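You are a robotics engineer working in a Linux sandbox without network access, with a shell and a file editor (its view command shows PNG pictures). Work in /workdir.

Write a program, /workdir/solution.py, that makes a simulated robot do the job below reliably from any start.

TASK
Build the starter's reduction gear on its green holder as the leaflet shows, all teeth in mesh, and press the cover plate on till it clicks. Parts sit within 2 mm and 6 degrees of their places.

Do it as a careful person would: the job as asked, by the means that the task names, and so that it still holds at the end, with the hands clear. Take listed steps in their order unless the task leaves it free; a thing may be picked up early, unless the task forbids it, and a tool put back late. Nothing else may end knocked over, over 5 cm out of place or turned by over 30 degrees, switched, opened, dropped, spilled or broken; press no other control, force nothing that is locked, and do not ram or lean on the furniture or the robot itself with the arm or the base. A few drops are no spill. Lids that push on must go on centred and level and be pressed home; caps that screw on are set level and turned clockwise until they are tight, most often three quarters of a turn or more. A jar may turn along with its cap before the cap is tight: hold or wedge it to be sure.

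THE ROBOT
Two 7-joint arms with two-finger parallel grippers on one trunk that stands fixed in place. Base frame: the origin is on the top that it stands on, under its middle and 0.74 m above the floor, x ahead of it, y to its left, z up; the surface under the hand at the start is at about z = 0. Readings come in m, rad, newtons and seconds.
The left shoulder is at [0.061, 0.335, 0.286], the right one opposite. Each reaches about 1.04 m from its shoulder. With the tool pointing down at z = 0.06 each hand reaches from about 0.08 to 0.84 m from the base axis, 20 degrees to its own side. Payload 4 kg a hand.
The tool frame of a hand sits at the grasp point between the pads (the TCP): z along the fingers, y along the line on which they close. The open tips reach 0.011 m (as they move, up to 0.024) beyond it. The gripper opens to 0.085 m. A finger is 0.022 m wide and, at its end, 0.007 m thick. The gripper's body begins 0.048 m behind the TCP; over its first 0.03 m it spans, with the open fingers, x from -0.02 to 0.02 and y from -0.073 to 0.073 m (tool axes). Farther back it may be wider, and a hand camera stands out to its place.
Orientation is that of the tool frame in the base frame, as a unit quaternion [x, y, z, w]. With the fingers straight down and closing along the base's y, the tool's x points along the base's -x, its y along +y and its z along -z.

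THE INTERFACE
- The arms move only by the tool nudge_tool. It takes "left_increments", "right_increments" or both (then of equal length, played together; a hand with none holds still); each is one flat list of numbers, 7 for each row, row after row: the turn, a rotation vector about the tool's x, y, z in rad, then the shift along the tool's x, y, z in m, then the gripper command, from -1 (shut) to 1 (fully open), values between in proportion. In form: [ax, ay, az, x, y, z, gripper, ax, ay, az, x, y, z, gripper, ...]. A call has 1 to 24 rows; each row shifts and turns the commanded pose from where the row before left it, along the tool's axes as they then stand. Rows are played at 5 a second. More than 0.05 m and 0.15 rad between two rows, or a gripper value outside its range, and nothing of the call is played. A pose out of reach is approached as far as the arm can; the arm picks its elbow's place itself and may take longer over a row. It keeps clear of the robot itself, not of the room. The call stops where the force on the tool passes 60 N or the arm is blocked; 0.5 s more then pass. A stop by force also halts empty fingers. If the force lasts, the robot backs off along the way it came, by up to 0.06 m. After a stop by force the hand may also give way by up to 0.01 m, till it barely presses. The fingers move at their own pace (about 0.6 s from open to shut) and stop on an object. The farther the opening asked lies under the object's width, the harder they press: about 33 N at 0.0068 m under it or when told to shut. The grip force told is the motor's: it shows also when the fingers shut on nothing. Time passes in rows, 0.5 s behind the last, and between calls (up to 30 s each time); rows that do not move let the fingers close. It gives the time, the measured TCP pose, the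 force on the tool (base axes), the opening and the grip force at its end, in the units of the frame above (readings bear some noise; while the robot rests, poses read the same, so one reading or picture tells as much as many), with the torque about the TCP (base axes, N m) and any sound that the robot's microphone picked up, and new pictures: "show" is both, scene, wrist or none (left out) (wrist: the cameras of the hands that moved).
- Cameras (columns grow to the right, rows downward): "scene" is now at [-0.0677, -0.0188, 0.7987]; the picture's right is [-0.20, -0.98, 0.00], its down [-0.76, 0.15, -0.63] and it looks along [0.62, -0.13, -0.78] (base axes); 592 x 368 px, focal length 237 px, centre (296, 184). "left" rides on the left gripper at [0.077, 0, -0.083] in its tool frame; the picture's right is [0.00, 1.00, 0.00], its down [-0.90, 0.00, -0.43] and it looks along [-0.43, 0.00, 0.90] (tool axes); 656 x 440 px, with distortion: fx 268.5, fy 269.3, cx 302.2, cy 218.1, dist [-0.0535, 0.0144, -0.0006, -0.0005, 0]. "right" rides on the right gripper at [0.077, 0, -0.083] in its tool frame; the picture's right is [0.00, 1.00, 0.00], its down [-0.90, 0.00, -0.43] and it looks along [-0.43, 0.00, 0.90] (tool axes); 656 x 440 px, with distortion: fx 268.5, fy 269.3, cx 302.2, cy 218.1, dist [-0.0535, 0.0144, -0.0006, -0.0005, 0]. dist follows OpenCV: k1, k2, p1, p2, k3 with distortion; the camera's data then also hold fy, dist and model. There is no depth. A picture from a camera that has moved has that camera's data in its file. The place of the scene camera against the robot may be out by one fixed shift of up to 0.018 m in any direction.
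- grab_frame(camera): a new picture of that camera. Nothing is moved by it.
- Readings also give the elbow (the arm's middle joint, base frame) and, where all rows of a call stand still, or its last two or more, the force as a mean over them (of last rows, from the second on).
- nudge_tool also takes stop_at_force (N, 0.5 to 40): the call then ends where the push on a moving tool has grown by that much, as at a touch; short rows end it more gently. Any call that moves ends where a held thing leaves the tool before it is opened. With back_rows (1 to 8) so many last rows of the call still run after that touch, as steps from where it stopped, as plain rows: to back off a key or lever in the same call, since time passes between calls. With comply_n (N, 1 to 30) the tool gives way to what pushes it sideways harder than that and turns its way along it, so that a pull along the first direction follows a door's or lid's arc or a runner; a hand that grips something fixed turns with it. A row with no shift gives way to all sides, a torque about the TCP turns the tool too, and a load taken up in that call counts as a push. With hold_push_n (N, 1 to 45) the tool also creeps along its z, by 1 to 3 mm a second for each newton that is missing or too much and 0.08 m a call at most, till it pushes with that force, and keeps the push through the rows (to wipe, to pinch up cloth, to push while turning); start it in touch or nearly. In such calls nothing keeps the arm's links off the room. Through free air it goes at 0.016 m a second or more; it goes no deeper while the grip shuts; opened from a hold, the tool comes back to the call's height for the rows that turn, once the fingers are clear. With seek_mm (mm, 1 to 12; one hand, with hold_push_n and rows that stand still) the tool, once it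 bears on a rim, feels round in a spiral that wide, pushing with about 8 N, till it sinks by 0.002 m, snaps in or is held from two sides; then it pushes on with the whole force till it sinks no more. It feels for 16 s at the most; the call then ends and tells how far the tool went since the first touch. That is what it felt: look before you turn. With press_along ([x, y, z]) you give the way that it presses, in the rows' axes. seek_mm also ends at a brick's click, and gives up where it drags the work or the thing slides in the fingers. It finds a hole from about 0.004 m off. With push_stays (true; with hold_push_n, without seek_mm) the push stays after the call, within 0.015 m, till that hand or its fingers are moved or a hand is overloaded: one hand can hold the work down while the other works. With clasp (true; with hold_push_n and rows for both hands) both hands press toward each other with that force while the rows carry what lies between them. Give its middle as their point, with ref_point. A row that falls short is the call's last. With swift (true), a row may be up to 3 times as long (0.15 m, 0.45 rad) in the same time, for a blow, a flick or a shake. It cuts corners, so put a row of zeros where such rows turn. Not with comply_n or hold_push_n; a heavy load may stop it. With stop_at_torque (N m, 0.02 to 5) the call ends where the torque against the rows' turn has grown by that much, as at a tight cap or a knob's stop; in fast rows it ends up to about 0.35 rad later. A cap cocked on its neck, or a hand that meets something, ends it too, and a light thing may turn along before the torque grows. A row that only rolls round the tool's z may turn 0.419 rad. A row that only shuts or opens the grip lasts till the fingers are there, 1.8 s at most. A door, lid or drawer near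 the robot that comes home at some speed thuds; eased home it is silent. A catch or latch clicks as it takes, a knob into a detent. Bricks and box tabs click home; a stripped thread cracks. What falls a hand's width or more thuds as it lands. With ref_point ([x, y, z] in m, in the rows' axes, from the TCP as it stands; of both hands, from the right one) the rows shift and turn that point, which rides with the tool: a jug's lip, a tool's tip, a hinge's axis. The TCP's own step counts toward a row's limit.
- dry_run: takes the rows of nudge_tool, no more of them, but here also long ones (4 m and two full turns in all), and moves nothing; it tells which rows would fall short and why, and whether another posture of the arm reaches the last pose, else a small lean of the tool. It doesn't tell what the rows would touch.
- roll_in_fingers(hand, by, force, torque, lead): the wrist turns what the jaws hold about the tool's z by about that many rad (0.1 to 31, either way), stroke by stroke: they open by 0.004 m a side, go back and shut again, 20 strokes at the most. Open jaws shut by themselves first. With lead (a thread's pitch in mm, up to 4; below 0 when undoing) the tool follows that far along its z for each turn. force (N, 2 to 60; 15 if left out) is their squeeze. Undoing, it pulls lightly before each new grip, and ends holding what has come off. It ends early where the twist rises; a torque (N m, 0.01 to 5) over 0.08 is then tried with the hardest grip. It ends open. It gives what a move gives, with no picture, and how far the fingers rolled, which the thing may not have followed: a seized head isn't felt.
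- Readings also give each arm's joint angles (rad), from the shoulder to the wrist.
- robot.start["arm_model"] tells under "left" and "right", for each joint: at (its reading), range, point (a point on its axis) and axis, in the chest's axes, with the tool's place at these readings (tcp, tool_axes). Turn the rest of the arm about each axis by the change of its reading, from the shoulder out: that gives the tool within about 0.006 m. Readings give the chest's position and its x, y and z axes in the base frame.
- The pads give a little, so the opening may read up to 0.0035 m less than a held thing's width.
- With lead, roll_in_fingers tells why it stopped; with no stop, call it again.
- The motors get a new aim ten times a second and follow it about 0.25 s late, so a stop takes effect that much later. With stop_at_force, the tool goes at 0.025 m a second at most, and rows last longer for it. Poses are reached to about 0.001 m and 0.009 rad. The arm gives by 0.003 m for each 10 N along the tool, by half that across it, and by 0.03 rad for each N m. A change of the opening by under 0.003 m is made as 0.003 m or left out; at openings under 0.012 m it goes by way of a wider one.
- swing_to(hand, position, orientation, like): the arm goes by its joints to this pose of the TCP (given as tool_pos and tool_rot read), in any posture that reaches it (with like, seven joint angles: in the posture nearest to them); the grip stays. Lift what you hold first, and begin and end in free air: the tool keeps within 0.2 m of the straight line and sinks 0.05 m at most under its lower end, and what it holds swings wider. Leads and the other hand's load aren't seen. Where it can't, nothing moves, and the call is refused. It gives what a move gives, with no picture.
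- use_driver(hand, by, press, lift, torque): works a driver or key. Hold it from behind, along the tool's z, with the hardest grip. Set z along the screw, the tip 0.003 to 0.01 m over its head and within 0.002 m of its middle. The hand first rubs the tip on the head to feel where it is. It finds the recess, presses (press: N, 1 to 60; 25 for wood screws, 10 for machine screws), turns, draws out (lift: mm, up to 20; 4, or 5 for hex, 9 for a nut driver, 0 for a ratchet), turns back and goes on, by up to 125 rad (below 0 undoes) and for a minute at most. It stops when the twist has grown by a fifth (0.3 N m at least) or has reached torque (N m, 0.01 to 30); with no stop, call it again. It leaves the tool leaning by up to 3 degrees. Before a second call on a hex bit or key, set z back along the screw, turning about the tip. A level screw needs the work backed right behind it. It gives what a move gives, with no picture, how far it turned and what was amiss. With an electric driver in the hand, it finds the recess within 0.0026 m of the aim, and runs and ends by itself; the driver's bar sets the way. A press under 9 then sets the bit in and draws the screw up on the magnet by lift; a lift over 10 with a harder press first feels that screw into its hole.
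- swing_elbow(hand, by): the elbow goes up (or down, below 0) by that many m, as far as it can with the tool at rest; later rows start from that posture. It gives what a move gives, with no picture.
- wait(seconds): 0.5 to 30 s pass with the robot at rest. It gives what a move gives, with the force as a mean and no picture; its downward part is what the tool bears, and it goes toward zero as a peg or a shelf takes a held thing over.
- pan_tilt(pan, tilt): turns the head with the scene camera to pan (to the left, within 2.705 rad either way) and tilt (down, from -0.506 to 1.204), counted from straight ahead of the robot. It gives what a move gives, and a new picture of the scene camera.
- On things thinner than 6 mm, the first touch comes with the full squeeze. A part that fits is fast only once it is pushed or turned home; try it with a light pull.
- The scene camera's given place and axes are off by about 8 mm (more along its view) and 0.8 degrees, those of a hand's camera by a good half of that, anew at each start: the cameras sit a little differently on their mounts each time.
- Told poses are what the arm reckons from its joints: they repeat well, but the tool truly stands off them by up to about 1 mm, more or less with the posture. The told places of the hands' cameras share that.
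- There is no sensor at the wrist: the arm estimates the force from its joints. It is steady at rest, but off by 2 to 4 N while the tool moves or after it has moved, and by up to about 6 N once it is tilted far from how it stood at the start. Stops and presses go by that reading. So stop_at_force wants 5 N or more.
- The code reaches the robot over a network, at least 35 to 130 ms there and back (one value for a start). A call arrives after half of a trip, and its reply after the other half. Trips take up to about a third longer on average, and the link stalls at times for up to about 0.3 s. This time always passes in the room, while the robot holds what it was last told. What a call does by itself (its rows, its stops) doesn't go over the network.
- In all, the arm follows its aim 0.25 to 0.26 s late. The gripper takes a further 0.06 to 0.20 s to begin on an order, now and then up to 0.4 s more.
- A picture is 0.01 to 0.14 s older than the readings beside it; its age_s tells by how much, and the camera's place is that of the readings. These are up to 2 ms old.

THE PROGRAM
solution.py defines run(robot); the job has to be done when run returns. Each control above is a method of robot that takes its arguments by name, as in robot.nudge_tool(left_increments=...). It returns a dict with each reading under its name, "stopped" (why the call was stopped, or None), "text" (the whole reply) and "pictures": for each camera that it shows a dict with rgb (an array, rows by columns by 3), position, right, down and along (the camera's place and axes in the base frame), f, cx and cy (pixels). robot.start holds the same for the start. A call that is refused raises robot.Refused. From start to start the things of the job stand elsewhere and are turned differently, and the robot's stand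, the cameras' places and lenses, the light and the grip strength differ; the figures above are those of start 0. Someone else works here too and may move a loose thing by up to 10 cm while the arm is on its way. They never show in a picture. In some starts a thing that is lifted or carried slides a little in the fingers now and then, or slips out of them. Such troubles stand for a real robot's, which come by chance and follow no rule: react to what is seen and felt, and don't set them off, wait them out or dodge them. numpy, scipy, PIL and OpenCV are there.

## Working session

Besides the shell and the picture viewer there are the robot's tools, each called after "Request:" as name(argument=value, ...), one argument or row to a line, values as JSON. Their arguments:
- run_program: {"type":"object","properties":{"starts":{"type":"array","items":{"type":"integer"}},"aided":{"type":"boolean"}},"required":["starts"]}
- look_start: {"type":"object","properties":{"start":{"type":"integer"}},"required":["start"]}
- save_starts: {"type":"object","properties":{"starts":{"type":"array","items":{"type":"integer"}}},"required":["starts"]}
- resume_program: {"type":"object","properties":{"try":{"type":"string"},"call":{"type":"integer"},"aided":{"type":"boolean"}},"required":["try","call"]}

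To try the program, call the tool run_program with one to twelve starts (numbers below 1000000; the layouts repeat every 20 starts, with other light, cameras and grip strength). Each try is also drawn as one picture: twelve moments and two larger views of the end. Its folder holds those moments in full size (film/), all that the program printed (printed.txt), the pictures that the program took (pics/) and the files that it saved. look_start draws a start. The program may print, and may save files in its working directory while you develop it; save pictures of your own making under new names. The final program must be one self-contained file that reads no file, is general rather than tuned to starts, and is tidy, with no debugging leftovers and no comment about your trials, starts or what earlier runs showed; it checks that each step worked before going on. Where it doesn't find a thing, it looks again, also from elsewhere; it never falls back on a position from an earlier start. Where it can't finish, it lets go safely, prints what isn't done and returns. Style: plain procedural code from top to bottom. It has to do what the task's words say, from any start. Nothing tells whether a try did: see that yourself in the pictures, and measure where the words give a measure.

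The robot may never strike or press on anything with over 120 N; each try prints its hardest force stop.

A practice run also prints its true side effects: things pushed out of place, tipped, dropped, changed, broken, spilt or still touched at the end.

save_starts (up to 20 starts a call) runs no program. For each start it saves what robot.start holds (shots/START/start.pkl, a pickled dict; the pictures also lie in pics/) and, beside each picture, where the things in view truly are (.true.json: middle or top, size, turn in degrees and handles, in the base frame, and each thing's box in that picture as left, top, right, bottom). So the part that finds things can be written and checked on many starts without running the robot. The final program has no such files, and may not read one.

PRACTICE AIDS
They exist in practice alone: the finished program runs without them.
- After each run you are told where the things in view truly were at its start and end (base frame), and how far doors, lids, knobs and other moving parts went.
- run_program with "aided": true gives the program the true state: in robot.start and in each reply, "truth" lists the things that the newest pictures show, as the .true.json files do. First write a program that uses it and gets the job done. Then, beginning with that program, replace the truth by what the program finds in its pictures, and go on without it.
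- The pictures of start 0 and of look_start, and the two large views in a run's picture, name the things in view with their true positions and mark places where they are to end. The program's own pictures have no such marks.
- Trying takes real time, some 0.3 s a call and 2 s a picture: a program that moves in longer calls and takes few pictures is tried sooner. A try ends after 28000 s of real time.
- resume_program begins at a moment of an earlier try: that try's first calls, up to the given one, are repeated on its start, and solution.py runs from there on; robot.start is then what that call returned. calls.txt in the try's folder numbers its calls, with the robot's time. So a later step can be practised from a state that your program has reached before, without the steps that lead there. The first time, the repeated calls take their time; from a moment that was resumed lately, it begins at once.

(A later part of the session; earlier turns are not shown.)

```bash
cd /workdir && ls && wc -l src/*.py && cat src/60_pick.py
```

```text
ba.py
base0.py
build.sh
cal0.pkl
cal1_0.02.pkl
cal1_1e-06.pkl
chk.py
cs.py
dev
drops.pkl
dv.py
e.py
ed1.py
ed10.py
ed2.py
ed3.py
ed4.py
ed5.py
ed6.py
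ed7.py
ed8.py
ed9.py
ev.sh
ex
lay.py
lg.sh
lib.py
located.pkl
located_all.pkl
located_none.pkl
lying.pkl
m1.py
m2.py
m3.py
m4.py
m5.py
m6.py
m7.py
mk.sh
mod.py
o1.txt
o2.txt
off.py
pics
pr.sh
resume.txt
rs.py
rs.sh
runs
seed.txt
sheet.py
shots
solution.py
solution_final_a.py
src
src_029
src_032
src_040
src_041
src_043
src_044
start0
stop.txt
sub.py
t1.py
t10.py
t11.py
t12.py
t13.py
t14.py
t15.py
t16.py
t17.py
t18.py
t2.py
t20.py
t21.py
t22.py
t23.py
t24.py
t25.py
t26.py
t27.py
t28.py
t29.py
t3.py
t30.py
t31.py
t32.py
t33.py
t34.py
t35.py
t36.py
t37.py
t38.py
t39.py
t4.py
t40.py
t41.py
t42.py
t43.py
t44.py
t45.py
t46.py
t47.py
t48.py
t49.py
t5.py
t50.py
t51.py
t52.py
t53.py
t54.py
t6.py
t7.py
t8.py
t9.py
tab.py
xb.py
xv.py
   26 src/10_head.py
  153 src/15_shapes.py
  157 src/17_parts.py
  159 src/20_motion.py
  181 src/30_vision.py
  113 src/35_room.py
   50 src/40_holder.py
  219 src/45_search.py
  136 src/47_askew.py
  160 src/50_survey.py
  312 src/60_pick.py
  163 src/70_seat.py
   70 src/90_run.py
 1899 total
# ---------------------------------------------------------------- picking a part up

# How the fingers can come at a grip: their lean, their shift to the side and how much wider than the part they open.
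APPROACHES = [(0, 0, 12)] + [(side * lean, -side * 4, 12) for lean in (0.3, 0.6, 0.8) for side in (1, -1)]
CRAMPED = [(lean, shift, 5) for lean, shift, _ in APPROACHES] + [(0, 7, 5), (0, -7, 5)]


def lean_of(matrix):
    return math.acos(np.clip(matrix[2, 2], -1, 1))


def is_askew(shape):
    return 'outline' not in shape


def is_small(kind):
    return extent(kind) < 25


def rests(shape, relation):
    """The forms in which a part can be set down, if it is held so; the most useful first.

    Each comes with its rank and with its place in the hand's axes. A part that was taken up askew is
    only turned as far upright as the hand can lean, and finds its rest by itself.
    """
    kind, own = shape['kind'], relation @ frame(shape['origin'])
    if is_askew(shape):
        centre, slant, bearing = moved(middle(kind), own), lean_of(own), math.atan2(own[1, 2], own[0, 2])
        return [(max(0, slant - lean) * extent(kind) / 15, None, frame([*centre, bearing, min(slant, lean)]))
                for lean in (1.05, 0.9, 0.7, 0.4, 0)]
    forms = [(rank, rest, own @ frame([0, 0, 0, turn]) @ np.linalg.inv(frame(rest['origin'])))
             for rank, rest in enumerate(rest for rest in FORMS if rest['kind'] == kind)
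             for turn in (0, STANDING[kind]['period'])]
    return [option for option in forms if lean_of(option[2]) < 0.9]


def approaches(shape):
    """Pairs of a grip and a way to come at it. For a part that lies askew, a great many are drawn by lot."""
    small = is_small(shape['kind'])
    if not is_askew(shape):
        return list(itertools.product(shape['grips'], APPROACHES + CRAMPED * small))
    random = np.random.default_rng(len(state['misses']))
    low, high = ((1.8, -0.95, -9.5, 2.5), (6, 0.95, 9.5, 10)) if small else ((4, -1.1, -7, 6), (11, 1.1, 7, 14))
    return [((*grip[:5], bite, grip[5]), approach) for grip, (bite, *approach)
            in zip(random.choice(shape['grips'], 6000), random.uniform(low, high, (6000, 4)))]


def detour_of(hand, shape, relation):
    """How far from the gear a part is that is held so, and how awkward it is to put in.

    The detour is 0 if the part can go straight into the gear, 1 if it has first to be stood on the table,
    and more if it has first to be laid down in another way.
    """
    kind, own = shape['kind'], relation @ frame(shape['origin'])
    if is_askew(shape):
        return 1 + (lean_of(own) > 2.2), 0
    if lean_of(own) < PARTS[kind]['lean']:
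        awkward = min(strain(hand, q) for q in entries(hand, kind, own))
        if awkward < 10:
            return 0, awkward
    return 1 + rests(shape, relation)[0][0], 0


def grasp_options(thing):
    """The ways to close on the thing without touching anything else, the best first."""
    shape, points, options = thing['form'], obstacles(thing), []
    for (x, y, z, yaw, width, bite, roll), (lean, shift, spare) in approaches(shape):
        depth, opened = min(bite, (z - 1.6 - 7.5 * math.sin(abs(lean))) / math.cos(lean)), min(width + spare, OPEN)
        grip = frame([x, y, z, yaw, 0, roll])
        hold = grip @ frame([0, 0, 0, 0, lean]) @ frame([shift, 0, tip_reach(width) - depth])
        q, back = place_of(frame(thing['place']) @ hold), pose(*(frame(thing['place']) @ grip)[:3, 2])
        hands = [hand for hand in HANDS if strain(hand, wound(hand, q)) < 10]
        gap = room([q, q + 5 * back, q + 40 * back], opened, points, enough=0.3) if hands else 0
        if gap < (0.3 if is_askew(shape) else 1.2) or is_askew(shape) and fouls(q, back, width, opened, thing, points):
            continue
        slant = lean_of(np.linalg.inv(frame(shape['origin'])) @ hold)
        tilted = abs(lean) + 3 * abs(roll) + (2 if is_small(shape['kind']) else 5) * slant
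        cramped = max(0, 10 - gap) / 4 + 1 / gap + (12 - spare) / 3
        unsure = width / 8 - min(depth, 11 - abs(shift)) / 1.5
        for hand in hands:
            goal, (detour, awkward) = wound(hand, q), detour_of(hand, shape, np.linalg.inv(hold))
            bother = 0.7 * (hand != state['at work']) + 0.1 * abs(goal[3] - state['aim'][hand][3])
            options.append({'hand': hand, 'pose': goal, 'hover': goal + (max(depth, 2) + 14) * back,
                            'width': width, 'open': opened, 'detour': detour,
                            'cost': strain(hand, goal) + awkward + tilted + cramped + unsure + bother})
    return sorted(options, key=lambda plan: (plan['detour'], plan['cost']))


def fouls(q, back, width, opened, thing, others):
    """Whether the hand meets the thing as it comes in from the back, or anything but the grip as it closes."""
    return min(room([q + way * back for way in (0, 10, 25)], opened, surface(thing)),
               room([q], width + 2, np.vstack([surface(thing), others]))) < 0.1


def over(plan):
    return at_height(plan['hover'], max(plan['hover'][2] + 5, 120))


def choose_grasp(thing):
    """The best of the ways to take the thing that an arm reaches, or None."""
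    options = grasp_options(thing)
    for detour, hand in dict.fromkeys((plan['detour'], plan['hand']) for plan in options):
        plans = [plan for plan in options if plan['detour'] == detour and plan['hand'] == hand]
        for plan in plans[:16] if hand in state['mount'] and take_turn(hand) else ():
            state['width'][hand] = plan['open']
            if way_to(hand, over(plan), then=[plan['pose']], but=thing):
                return plan
    return None


def revisit(thing, view):
    """Strikes the thing off the list, and lists it anew if the close picture shows it there or near by."""
    strike(thing)
    if view is None:
        return None
    kind, near = thing['form']['kind'], thing['place'][:2]
    seen = max(pin_down(thing['form'], view, np.r_[near, ground(thing['form'], near) or 0]),
               judged(thing['form'], view, thing['place']), key=lambda seen: seen['sure'])
    if seen['sure'] < 0.7:
        found = [seen] + search(kind, [view], near, 130)
        seen = max(found, key=lambda seen: seen['sure'] - 0.2 * (distance(seen['place'], near) > 20))
    if seen['sure'] < 0.55 or promise(seen) < 0.2:
        return None
    if seen['form'] is STANDING['planet']:
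        seen['place'][3] = tooth_angle(view, seen['place'])
    elif seen['form'] is LYING_DAMPER:
        seen = judged(LYING_DAMPER, view, pose(*seen['place'][:3], slot_angle(view, seen['place'])))
    elif seen['form'] is STANDING['damper'] or seen['form'] is BLANK_DAMPER:
        seen['form'] = STANDING['damper'] if shows_slot(view, seen['place']) else BLANK_DAMPER
    strike(*(other for other in state['loose'] if listed(other, [seen])))
    state['loose'].append(seen)
    return seen


def holds(hand):
    return state['held'] is not None and abs(opening(hand) - state['held']['width']) < 2


def withdraw(hand, width, z=SKY):
    """Opens the fingers this far and draws them straight up."""
    set_fingers(hand, width)
    state['held'] = None
    move(hand, [at_height(state['aim'][hand], max(z, state['aim'][hand][2] + 20))], step=25)


def aloft(q):
    """The pose, at the height at which the held part passes over the gear."""
    return at_height(q, max(SKY, (125 if built('sun') else 110) + q[2] - moved(load_points(), frame(q))[:, 2].min()))


def still_there(plan, thing, above):
    """Checks the thing's place in a picture from close above it. Gives the pose in which to close on it, or None."""
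    shape, q, close = thing['form'], plan['pose'], picture(plan['hand'])
    relation = np.linalg.inv(frame(thing['place'])) @ frame(q)
    place, sure = refine(shape, [close], thing['place'])
    if sure < 0.4 or np.abs(place_of(frame(place) @ relation) - q)[:2].max() > 3:
        return None
    if shape is STANDING['ring'] and is_upturned(close, place):
        thing.update(askew('ring', frame(place) @ frame([0, 0, 14, 0, 0, TURN / 2]), 1.0))
        return None
    thing['place'], _ = refine(shape, [above, close], thing['place'])
    target = place_of(frame(thing['place']) @ relation)
    return np.r_[target[:3], nearest(target[3], q[3]), target[4:]]


def grasp(plan, thing, above=None):
    """Comes down over the thing, closes on it and lifts it. Tells whether it got hold of it."""
    hand, q = plan['hand'], None
    state['width'][hand] = plan['open']
    if (go(hand, over(plan), then=[plan['pose']], but=thing)
            and move(hand, [plan['hover']], step=15, show='wrist', stop_at_force=12)):
        q = still_there(plan, thing, above) if above else plan['pose']
    if q is not None:
        move(hand, [q + plan['hover'] - plan['pose'], q], step=5, stop_at_force=9)
    if q is not None and measured(hand)[2] < q[2] + 2.5:
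        set_fingers(hand, max(0.0, plan['width'] - 8))
        miss = place_of(np.linalg.inv(frame(measured(hand))) @ frame(q))
        place = place_of(frame(miss * pose(1, 0, 1, 0, 1, 0)) @ np.linalg.inv(frame(q)) @ frame(thing['place']))
        if abs(opening(hand) - plan['width']) < (2 if above else 3.5):
            state['held'] = {'form': thing['form'], 'width': opening(hand), 'place': place}
            strike(thing)
            if move(hand, [raised(q, 8)], step=4):
                move(hand, [aloft(q)], step=25)
            return True
    withdraw(hand, plan['open'])
    return False


def fetch(thing):
    """Takes a close look at the thing and lifts it. Gives the way in which it was taken, or None."""
    kind, plan, tried = thing['form']['kind'], choose_grasp(thing), False
    for _ in range(4):
        hand = state['at work']
        state['width'][hand] = OPEN
        yaw = (plan['pose'] if plan else state['aim'][hand])[3]
        above = look_down(hand, thing['place'], yaw, back=0 if is_small(kind) else 15)
        expected, thing = thing['place'], revisit(thing, above)
        if thing is None:
            state['misses'].append((kind, expected))
            return look_about(kind, expected)
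        plan, shift = choose_grasp(thing), distance(thing['place'], expected)
        if plan is None and shift < 25:
            break
        if plan and plan['hand'] == hand and shift < 25:
            if grasp(plan, thing, None if tried and shift < 2 else above):
                return plan
            if is_askew(thing['form']):
                strike(thing)
                set_right(thing)
                return None
            tried = True
    strike(thing)
    return investigate(kind, thing['place'])


def handy(shape, place, detour):
    """Whether a part that rests there could be taken with ease, and with no longer a detour than this."""
    return any(plan['detour'] <= detour and strain(plan['hand'], plan['pose']) < 1.5
               for plan in grasp_options({'form': shape, 'place': place}))


def put_down(hand):
    """Sets the held part on a free patch of the table, standing if the hand can lean so far.

    Gives the spot where the part was last held, or None if it is listed in its new place.
    """
    held, points, floor, options = state['held'], obstacles(), floor_of(hand), []
    move(hand, [aloft(state['aim'][hand])], step=25)
    spots = [by_holder(x, y) for x in range(-190, 101, 35) for y in range(-280, 281, 35)]
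    gaps = [distance(points[points[:, 2] < SKY], xy) for xy in spots]
    size = extent(held['form']['kind'])
    for rank, shape, relation in rests(held['form'], frame(held['place'])):
        q = place_of(np.linalg.inv(relation))
        foot = moved(load_points(), frame(q))[:, 2].min()
        fall = max(0, foot + 2.5 - hand_points(q, held['width'] + 12)[:, 2].min())
        for (xy, gap), yaw in itertools.product(zip(spots, gaps), np.arange(0, TURN, TURN / 8)):
            goal = wound(hand, place_of(frame([*xy, floor - foot + fall, yaw]) @ frame(q)))
            cost = strain(hand, goal) + strain(hand, wound(hand, pose(*xy, 30))) + max(0, size + 80 - gap) / 30
            cost += 5 * rank + max(0, fall - 8) / (4 if shape else 1) + 0.2 * abs(goal[3] - state['aim'][hand][3])
            options += [(cost, rank, goal, shape, pose(*xy, floor, yaw))] if gap > size + 25 else []
    for _, rank, q, shape, place in sorted(options, key=lambda option: option[0])[:120]:
        fits = holds(hand) and room([q], held['width'] + 12, points) > 3 and (not shape or handy(shape, place, rank))
        if fits and go(hand, raised(q, 30), aloft(q)[2], then=[q]):
            break
    else:
        q, shape = raised(state['aim'][hand], floor - moved(load_points(), frame(state['aim'][hand]))[:, 2].min()), None
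    if holds(hand) and move(hand, [raised(q, 6)], step=10, stop_at_force=9):
        move(hand, [raised(q, -1)], step=2, stop_at_force=6)
    known, spot = shape and holds(hand), moved(load_points(), frame(state['aim'][hand])).mean(axis=0)
    state['loose'] += [{'form': shape, 'place': place, 'sure': 1.0}] if known else []
    set_fingers(hand, min(held['width'] + 12, OPEN))
    state['held'] = None
    move(hand, [state['aim'][hand] + pose(*(frame(state['aim'][hand])[:3, 2] * (10 + 1.5 * size)))], step=12)
    withdraw(hand, state['width'][hand])
    return None if known else spot


def set_right(thing):
    """Takes up a part that lies askew and sets it on the table. Tells whether there was a way to try."""
    plan = choose_grasp(thing)
    if plan and grasp(plan, thing):
        look_about(thing['form']['kind'], put_down(plan['hand']))
    state['misses'].append((None, thing['place']))
    return plan is not None


def coax(thing, toward):
    """Sets the shut fingers on a part that they can't get round, and drags it a little toward a spot."""
    hand, points, others, options = state['at work'], surface(thing), obstacles(), []
    top = np.average(points, axis=0, weights=np.exp(points[:, 2]))
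    way = pose(*(toward[:2] - thing['place'][:2]), 0)
    way *= min(1, 18 / np.linalg.norm(way))
    for turn, lean, x, y in itertools.product(np.arange(-2, 2, 0.2), np.linspace(-0.9, 0.9, 7), (-7, 0, 7), (-4, 0, 4)):
        tip = frame([*top, middle_yaw(hand, top) + turn, lean])
        q = wound(hand, place_of(tip @ frame([x if abs(lean) < 0.1 else -11 * np.sign(lean), y, tip_reach(0)])))
        hover = q + pose(*tip[:3, 2]) * 40
        gap = room([*np.linspace(hover, q, 4), *np.linspace(q, q + way, 4) - pose(0, 0, 2)], 0, others, enough=0.1)
        merit = min(gap, 3) - 5 * (gap < 0.1) - strain(hand, q) - abs(lean) - abs(x) / 20 - abs(y) / 10
        options.append((merit, hover, q))
    _, hover, q = max(options, key=lambda option: option[0])
    state['width'][hand] = 0.0
    if not go(hand, at_height(hover, max(hover[2], SKY)), then=[hover, q]):
        return
    if move(hand, [hover], step=15, stop_at_force=12) and move(hand, [raised(q, 4)], step=5, stop_at_force=9):
        move(hand, [raised(q, -2)], step=1, stop_at_force=6)
        bear_down(hand, 7, way, stop_at_force=14)
    move(hand, [raised(state['aim'][hand], 4), state['aim'][hand] + hover - q], step=12)
    withdraw(hand, 0.0)


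def open_ground(thing):
    """The spot close by the thing that is farthest from all else."""
    points = obstacles(thing)
    return max(arc(25, 0, 24, thing['place'][:2]), key=lambda spot: distance(points[points[:, 2] < SKY], spot))


def investigate(kind, spot):
    """Looks closely at a spot on the table where such a part may lie askew, and sets it right."""
    hand = min(state['mount'], key=lambda hand: strain(hand, wound(hand, pose(*spot[:2], 60))))
    views = look_round(hand, spot, SKY + 15) if take_turn(hand) else []
    views, floor = [marked(unexplained(view), kind) for view in views], floor_of(hand) + 63 * on_block(spot)
    thing = locate(kind, views, spot, extent(kind) + 10, (floor, floor + 4)) if len(views) > 1 else None
    if not thing or thing['sure'] * np.median([fills(thing, view) * stands_out(thing, view) for view in views]) < 0.18:
        state['misses'].append((kind, spot))
        return
    strike(*(other for other in state['loose']
             if listed(other, [thing]) and (other['sure'] < 0.7 or other['form']['kind'] == kind)))
    if not set_right(thing):
        coax(thing, open_ground(thing))
        look_about(kind, spot)
```

```bash
cd /workdir && cat src/10_head.py src/15_shapes.py src/17_parts.py
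```

```text
"""Builds the starter's reduction gear on its green holder and presses the cover plate on.

Lengths are in mm and angles in rad. A hand's pose is (x, y, z, yaw, pitch, roll); at zero
angles the fingers point down and close along y, and the camera rides on the -x side.
"""
import functools
import itertools
import math

import cv2
import numpy as np
from scipy.optimize import least_squares
from scipy.spatial.transform import Rotation

TURN = 2 * math.pi
HANDS = ('left', 'right')
SIDE = {'left': 1, 'right': -1}
OTHER = {'left': 'right', 'right': 'left'}
SHOULDER = {'left': np.array([61.0, 335.0]), 'right': np.array([61.0, -335.0])}
FINGERS_DOWN = np.diag([-1.0, 1.0, -1.0])
OPEN = 85.0
SKY = 135.0  # everything on the table but the leaflet is lower than this

state = {}


# ---------------------------------------------------------------- shapes
# An outline is a list of points on visible edges, each with the edge's direction.

def polar(radius, angle):
    return radius * np.array([math.cos(angle), math.sin(angle)])


def nearest(angle, to, period=TURN):
    return angle + period * round((to - angle) / period)


def distance(points, spot):
    """How far the nearest of the points is from the spot, as seen from above."""
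    return np.linalg.norm(np.atleast_2d(points)[:, :2] - spot[:2], axis=1).min(initial=np.inf)


def arc(radius, z, count, centre=(0, 0), start=0.0, end=TURN):
    a = start + (np.arange(count) + 0.5) / count * (end - start)
    return np.c_[centre[0] + radius * np.cos(a), centre[1] + radius * np.sin(a), np.full(count, z),
                 -np.sin(a), np.cos(a), np.zeros(count)]


def spokes(radius, z, count):
    return arc(radius, z, count)[:, [0, 1, 2, 4, 3, 5]] * [1, 1, 1, 1, -1, 1]


def edge(a, b, count):
    a, b = np.array(a, float), np.array(b, float)
    share = (np.arange(count)[:, None] + 0.5) / count
    return np.c_[a + share * (b - a), np.tile((b - a) / np.linalg.norm(b - a), (count, 1))]


def oblong(x0, x1, half, z, count, corner):
    return np.vstack([edge((x, corner - half, z), (x, half - corner, z), count) for x in (x0, x1)]
                     + [edge((x0 + corner, y, z), (x1 - corner, y, z), count) for y in (-half, half)])


def frame(place):
    """The matrix of a shift by (x, y, z) and a turn by (yaw, pitch, roll); left out angles are zero."""
    matrix = np.eye(4)
    matrix[:3, :3] = Rotation.from_euler('ZYX', np.r_[place[3:], 0, 0, 0][:3]).as_matrix()
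    matrix[:3, 3] = place[:3]
    return matrix


def place_of(matrix):
    return np.r_[matrix[:3, 3], Rotation.from_matrix(matrix[:3, :3]).as_euler('ZYX')]


def moved(points, matrix):
    return points @ matrix[:3, :3].T + matrix[:3, 3]


def placed(outline, place):
    matrix = frame(place)
    return np.c_[moved(outline[:, :3], matrix), outline[:, 3:] @ matrix[:3, :3].T]


def turned(outline, yaw):
    return placed(outline, [0, 0, 0, yaw])


def walls(outline, bottom=0, step=6):
    """Points on the upright faces that go down from the outline."""
    return np.array([(x, y, z) for x, y, top in outline[:, :3]
                     for z in np.linspace(bottom, top, math.ceil((top - bottom) / step) + 1)])


def mirrored(*pieces):
    outline = np.vstack(pieces)
    return np.vstack([outline, outline * [1, -1, 1, 1, -1, 1]])


def threefold(*pieces):
    return np.vstack([turned(np.vstack(pieces), k * TURN / 3) for k in range(3)])


# A solid is a list of tubes and boxes. A tube's corners are in (radius, nothing, height).

def tube(inner, outer, low, high, centre=(0, 0), teeth=None):
    corners = np.array([[inner, -1, low], [outer, 1, high]])
    return {'round': True, 'corners': corners, 'place': (*centre, 0), 'teeth': teeth}


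def box(low, high, yaw=0.0):
    return {'round': False, 'corners': np.array([low, high]), 'place': (0, 0, 0, yaw)}


def inside(solid, points):
    within = False
    for piece in solid:
        own = moved(points, np.linalg.inv(frame(piece['place'])))
        if piece['round']:
            own[..., 0], own[..., 1] = np.hypot(own[..., 0], own[..., 1]), 0
        within = within | ((own >= piece['corners'][0]) & (own <= piece['corners'][1])).all(axis=-1)
    return within


def filled(solid, step=7):
    """Points all through the solid."""
    points = []
    for piece in solid:
        xs, ys, zs = (np.linspace(a, b, math.ceil((b - a) / step) + 1) for a, b in piece['corners'].T)
        if piece['round']:
            own = np.vstack([arc(radius, z, math.ceil(TURN * radius / (2.2 if z == zs[-1] else step)))[:, :3]
                             for radius in xs for z in zs])
        else:
            own = np.array([(x, y, z) for x in xs for y in ys for z in zs])
        points.append(moved(own, frame(piece['place'])))
    return np.vstack(points)


def sharp_edges(solid, step):
    """The outline of all the solid's edges, without the seams between its pieces, and of its teeth."""
    lines, teeth = [], []
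    for piece in solid:
        (x0, y0, z0), (x1, y1, z1) = piece['corners']
        if piece['round']:
            own = [arc(radius, z, math.ceil(TURN * radius / step))
                   for radius in {x0, x1} - {piece['teeth']} for z in (z0, z1)]
            for radius in {x0, x1} & {piece['teeth']}:
                count, out = math.ceil(2.5 * radius / step), 1 if radius == x1 else -1
                teeth += [spokes(radius - 1.3 * out, z, count) for z in (z0, z1)]
                teeth += [edge((x, y, z0), (x, y, z1), 2) for x, y in arc(radius, 0, count)[:, :2]]
        else:
            corners = [np.array([x, y, z]) for x in (x0, x1) for y in (y0, y1) for z in (z0, z1)]
            own = [edge(a, b, math.ceil(max(b - a) / step)) for a, b in itertools.combinations(corners, 2)
                   if np.count_nonzero(b - a) == 1]
        lines.append(placed(np.vstack(own), piece['place']))
    lines = np.vstack(lines)
    u = np.cross(lines[:, 3:], [0.3, 0.5, 0.8])
    v = np.cross(lines[:, 3:], u)
    buried = sum(inside(solid, lines[:, :3] + x * u + y * v) for x, y in arc(0.3, 0, 8)[:, :2])
    return np.vstack([lines[buried % 4 > 0], *teeth])


def gripper_boxes(width):
    """Boxes (low corner, high corner) round the fingers, their links, the camera and the wrist, in tool axes."""
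    tip, half = tip_reach(width), width / 2
    return np.array([[[-11.5, half, tip - 38], [11.5, half + 8, tip]],
                     [[-11.5, -half - 8, tip - 38], [11.5, -half, tip]],
                     [[-20, -half - 32, tip - 60], [20, half + 32, tip - 38]],
                     [[-20, -73, -100], [20, 73, tip - 60]],
                     [[-57, -45, -175], [100, 45, -82]],
                     [[-60, -60, -330], [60, 60, -175]]])


HOLDER = np.vstack([oblong(-50, 75, 60, 6, 16, 4), arc(30, 62, 48), arc(16.25, 60.3, 32)])
FINGERS = mirrored(edge((-11, 42.8, -21), (-11, 42.8, 7), 10), edge((-8, 42.8, 12.1), (8, 42.8, 12.1), 8),
                   edge((11, 44.25, -24), (11, 44.25, 8), 10), edge((11, 49.44, -24), (11, 49.44, 8), 10),
                   edge((11, 45.2, -25.5), (11, 48.4, -25.5), 5), edge((11, 45.2, 8.5), (11, 48.4, 8.5), 5))


# ---------------------------------------------------------------- the parts
# A tint is a range of (warmth, greenness, lightness), each counted from that of the table.

ANY = (-99.0, -99.0, -99.0), (99.0, 99.0, 99.0)
GREY = (-0.8, -0.1, -0.25), (-0.17, 0.08, 2.0)
DARK = (-0.8, -0.1, -3.0), (-0.08, 0.08, -0.2)
METAL = DARK[0], GREY[1]
BROWN = (0.08, -0.02, -0.6), (0.9, 0.14, 1.0)
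WOOD = (-0.14, -0.06, -1.2), (0.4, 0.09, 0.7)
PLAIN = (-0.12, -0.04, -0.5), (0.17, 0.04, 0.5)
GREEN = (-1.6, 0.15, -2.5), (-0.1, 1.2, 0.8)
YELLOW = (-0.35, 0.07, -0.2), (0.9, 0.35, 2.0)

POCKET = mirrored(edge((47.3, 0, 44), (47.3, 6.6, 44), 3), edge((51.05, 0, 44), (51.05, 9, 44), 4),
                  edge((39.6, 8.3, 44), (46.3, 8.3, 44), 3), edge((42, 12.14, 44), (49, 12.14, 44), 4),
                  arc(42.05, 44, 12, start=0.33, end=TURN / 6), arc(35.4, 44, 12, start=0.16, end=TURN / 6))
CASE_RIM = turned(threefold(POCKET), TURN / 2)
EAR = np.vstack([arc(3.8, 22, 14, (56, 0)), arc(9, 22, 16, (56, 0), -1.3, 1.3),
                 mirrored(edge((49, 10.8, 22), (58, 8.8, 22), 6))])
RING_RIM = threefold(mirrored(arc(35, 14, 14, start=0.14, end=TURN / 6)))
LUGS = threefold(mirrored(edge((36, 3, 14), (45, 3, 14), 7), edge((46, 0, 14), (46, 2, 14), 2)))
BUSH = np.vstack([arc(5.5, 11.5, 28), arc(3.2, 12, 16)])
BLOCK = np.vstack([oblong(-64.5, 64.5, 29.5, 63, 50, 3), arc(7, 63, 25, (40, 0)), arc(7, 63, 25, (-40, 0))])
PIN = arc(2.4, 80, 12, (18.75, 0))
THIRDS = np.arange(3) * TURN / 3

# The parts, in the axes in which they stand at the start.
SOLID = {'case': [tube(35.4, 42, 16, 44), tube(7, 42, 16, 22), tube(11, 16, 0, 17), box((40, -9.5, 16), (64, 9.5, 22)),
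                  *(box((40, -12, 16), (51, 12, 44), yaw + TURN / 2) for yaw in THIRDS)],
         'carrier': [tube(0, 6, 0, 61), tube(0, 26, 60, 66),
                     *(tube(0, 3, 65, 80, polar(18.75, yaw)) for yaw in THIRDS)],
         'damper': [box((-4, -8, 0), (4, 8, 4)), box((-4, 3, 0), (4, 8, 14)), box((-4, -8, 0), (4, -3, 14))],
         'ring': [tube(28.9, 35, 0, 14, teeth=28.9), *(box((34, -3, 4), (46, 3, 14), yaw) for yaw in THIRDS)],
         'bush': [tube(3, 5.4, 0, 12)],
         'planet': [tube(5.4, 12.3, 0, 12, teeth=12.3)],
         'sun': [tube(0, 3, 59, 64), tube(0, 8.8, 63, 76, teeth=8.8), tube(0, 6, 75, 101)],
         'cover': [tube(8, 42, 0, 3), tube(8, 16, 0, 13)]}

# Points on and in each thing.
BODY = {**{kind: filled(solid) for kind, solid in SOLID.items()},
        'block': walls(BLOCK[::2]),
        'holder': walls(np.vstack([oblong(-50, 75, 60, 8, 18, 0), arc(30, 62, 30), arc(6, 80, 6, (56, 0))])),
        'leaflet': np.array([(0.55 * z, y, z) for y in range(-220, 221, 11) for z in range(0, 271, 9)]),
        'wall': np.array([(400, y, z) for y in range(-900, 901, 36) for z in range(0, 750, 36)])}

# Points on the robot's foot, trunk, front plate and shoulders.
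ROBOT = [walls(arc(56, 30, 36, (-8, 0))), walls(arc(40, 700, 20, (-20, 0)), step=15),
         walls(oblong(0, 74, 26, 98, 8, 0), 70),
         *(walls(arc(46, 330, 24, SHOULDER[hand]), step=15) for hand in HANDS)]

# Edges that a picture of the gear shows only when the part is at home.
MARKS = {'case': CASE_RIM, 'carrier': arc(25.6, 66, 60), 'damper': mirrored(edge((-2.5, 3.6, 13), (2.5, 3.6, 13), 8)),
         'ring': spokes(30, 13.5, 100), 'bush': arc(5.5, 11.5, 28), 'planet': spokes(11, 11.5, 50),
         'sun': arc(5.5, 101, 36), 'cover': arc(16, 13, 40)}

# In the order of the leaflet. count: how many there are; seat: the height of the part's axes when it is home;
# entry: how far above that it first meets the others; drop: how far above it is let go, at the least;
# lean: how far the hand may lean to put it in; top, tips, press: where, how far open and with which forces
# the fingers press it home.
PARTS = {kind: dict(zip(('count', 'seat', 'entry', 'drop', 'lean', 'top', 'tips', 'press'), row)) for kind, *row in (
    ('case', 1, 48, 18, 1.5, 0.05, 92, 70, (12, 25)),
    ('carrier', 1, 11, 60, 20, 0.95, 77, 0, (15,)),
    ('damper', 3, 78, 14, 4, 0.05, 92, 0, (15,)),
    ('ring', 1, 78, 14, 4, 0.05, 92, 58, (15,)),
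    ('bush', 3, 77, 14, 4, 0.05, 91.5, 0, (15,)),
    ('planet', 3, 77, 15, 4, 0.05, 91.5, 0, (15,)),
    ('sun', 1, 14, 13, 5.5, 0.95, 115, 0, (15,)),
    ('cover', 1, 92, 24, 5, 0.05, 105, 18, (15, 25, 35, 45)))}
RIM = 92.0  # the height of the case's rim on the holder


def form(kind, outline, period, tint, level, face, around, grips, origin=(0, 0, 0), tilt=0.0):
    """One way in which a thing rests, in axes that stand level on the table.

    period: the turn after which it looks the same; level, face, around: the height and the radii at which its tint
    is, and is not, to be seen; grips: (x, y, z, yaw, width, bite, roll), where and how wide the fingers take it and how
    far their tips reach beyond; origin: the place of the axes in which it stands; tilt: how far it may lean.
    """
    return {'kind': kind, 'outline': np.vstack(outline), 'period': period, 'tint': tint, 'level': level, 'face': face,
            'around': around, 'grips': grips, 'origin': origin, 'tilt': tilt}


def all_round(z, width, bite, count=18):
    return [(0, 0, z, k * TURN / count, width, bite, 0) for k in range(count)]


def sides(x, z, width, bite):
    return [(x, 0, z, yaw, width, bite, 0) for yaw in (0, TURN / 2)]


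def ends(x, z, width, bite):
    return [(x, 0, z, yaw, width, bite, 0) for yaw in (TURN / 4, -TURN / 4)]


WALL_GRIPS = [(*polar(37.8, k * TURN / 3 + by), 44, k * TURN / 3 + by + side * TURN / 4, 8.0, 11, 0)
              for k in range(3) for by in (-0.3, 0, 0.3) for side in (-1, 1)]
CARRIER_LIES = (-49, 0, 5.7, 0, 1.25)
# A damper with its slot out of sight rests on its head or on an end. A quarter turn lays either of them flat.
BLANK_DAMPER = form('damper', [oblong(-4, 4, 7.5, 15, 8, 0.8)], TURN / 2, DARK, 13, (1, 3), 15,
                    sides(0, 14, 15.2, 6.5) + ends(0, 14, 8.2, 6.5), (0, 0, 14.5, 0, 0, TURN / 2))
FORMS = [
    form('case', [CASE_RIM, EAR, arc(14, 22, 30)], TURN, GREY, 44, (24, 38.5), 70, WALL_GRIPS),
    form('carrier', [arc(25.6, 66, 70), arc(3.3, 66, 12), threefold(PIN)], TURN / 3, GREY, 66, (10, 22), 36,
         all_round(63, 51.6, 4.5), tilt=0.1),
    form('carrier', [mirrored(edge((-47, 6, 6.3), (2, 6, 22.5), 14)), edge((-49.5, -4, 11), (-49.5, 4, 11), 6),
                     placed(np.vstack([arc(25.7, 60, 24, start=1.4, end=4.9), arc(25.7, 66, 44),
                                       mirrored(edge((0, 26, 60.5), (0, 26, 65.5), 9))]), CARRIER_LIES)],
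         TURN, GREY, 22, (1, 4), 62, sides(10.8, 25.6, 51.6, 8), CARRIER_LIES),
    form('damper', [oblong(-4, 4, 8, 14, 8, 0.8)], TURN / 2, DARK, 12, (1, 3), 15,
         ends(0, 14, 8.2, 5.5) + sides(0, 14, 16.2, 5.5)),
    form('damper', [mirrored(edge((-6.7, 0, 7.5), (-6.7, 7, 7.5), 5), edge((-6, 8, 8), (6, 8, 8), 8),
                             edge((-3, 3, 8), (5, 3, 8), 6), edge((7, 4.5, 8), (7, 7.5, 8), 3),
                             edge((-3.8, 0, 8), (-3.8, 2, 8), 2))],
         TURN, DARK, 7, (5.5,), 16, sides(0, 8, 16.2, 5) + ends(0, 8, 14.2, 5), (-7, 0, 4, 0, TURN / 4)),
    BLANK_DAMPER,
    form('ring', [RING_RIM, LUGS], TURN / 3, GREY, 14, (32,), 19, all_round(14, 70.3, 5.5, 6)),
    form('bush', [arc(5.2, 11.5, 28), arc(2.7, 12, 16)], 0, BROWN, 11, (4.4,), 10, all_round(12, 11.0, 4.8)),
    form('bush', [mirrored(edge((-5, 5.2, 5.5), (5, 5.2, 5.5), 10), edge((-6, 0, 10), (-6, 4, 10), 4),
                           edge((6, 0, 10), (6, 4, 10), 4))],
         TURN / 2, BROWN, 8, (2, 4), 13, sides(1, 8, 11.0, 5) + ends(0, 8, 12.0, 4), (-6, 0, 5.5, 0, TURN / 4)),
    form('planet', [arc(5.25, 12, 36)], 0, GREY, 12, (7.5, 9.5), 18, all_round(12, 24.3, 4.8)),
    form('planet', [mirrored(edge((-4, 12.3, 12.3), (4, 12.3, 12.3), 6), edge((-6, 0, 22), (-6, 10, 19), 9),
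                             edge((6, 0, 22), (6, 10, 19), 9))],
         TURN / 2, METAL, 20, (2, 4.5), 19, sides(3, 13, 24.3, 3) + ends(0, 20, 12.0, 5), (-6, 0, 12.3, 0, TURN / 4)),
    form('sun', [arc(4.4, 101, 24), arc(6, 100, 36)], 0, GREY, 101, (2, 4), 15, all_round(101, 11.7, 16)),
    form('sun', [mirrored(edge((-2, 5.4, 8.2), (19, 5.4, 6), 14), edge((-16, 8.3, 9.7), (-5, 8.3, 8.5), 8),
                          edge((-3.2, 0, 16), (-3.2, 6, 14), 4),
                          edge((-16.5, 3.5, 15), (-16.5, 8, 13), 4), edge((21.4, 0, 11), (21.4, 3.5, 10), 4))],
         TURN, METAL, 12, (2, 4), 28, sides(9, 8.5, 11.7, 5) + ends(0.4, 8.5, 42.0, 4), (-79.6, 0, 16.3, 0, 1.675)),
    form('cover', [arc(42, 3, 80), arc(8, 13, 24)], 0, YELLOW, 4, (22, 36), 50, all_round(13, 32.0, 7.5))]
STANDING = {shape['kind']: shape for shape in reversed(FORMS)}
LYING_CARRIER, LYING_DAMPER = FORMS[2], FORMS[4]


def across(width, low, high, radius=0):
    strip = np.array([(radius, y * min(width / 6, 4), z) for y in (-1, 0, 1) for z in np.linspace(low, high, 9)])
    return [(moved(strip, frame([0, 0, 0, yaw])), (*polar(1, yaw), 0), width)
            for yaw in np.arange(0, TURN if radius else TURN / 2, TURN / 36)]


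def flats(width, way, outline):
    return [(outline[:, :3], way, width)]


# Where a part can be taken in any attitude: points half way between the pads, the line of closing, and the width.
PINCHES = {'case': across(32, 0, 12) + across(8, 34, 44, 37.8),
           'carrier': across(11.7, 25, 45) + across(51.6, 60, 66),
           'damper': flats(8.2, (1, 0, 0), placed(oblong(-7, 7, 8, 0, 6, 0), [0, 0, 7, 0, TURN / 4]))
           + flats(16.2, (0, 1, 0), placed(oblong(-4, 4, 7, 0, 6, 0), [0, 0, 7, 0, 0, TURN / 4]))
           + flats(14.2, (0, 0, 1), oblong(-4, 4, 8, 7, 6, 0)),
           'ring': across(70.3, 0, 14) + across(6.3, 0, 14, 32) + flats(14, (0, 0, 1), arc(34, 7, 36)),
           'bush': across(11, 0, 12) + flats(12, (0, 0, 1), arc(5.5, 6, 24)),
           'planet': across(24.3, 0, 12) + across(7.6, 0, 12, 8.5) + flats(12, (0, 0, 1), arc(12, 6, 24)),
           'sun': across(11.7, 82, 98),
           'cover': across(32, 4, 13) + across(84, 0, 3)}
```

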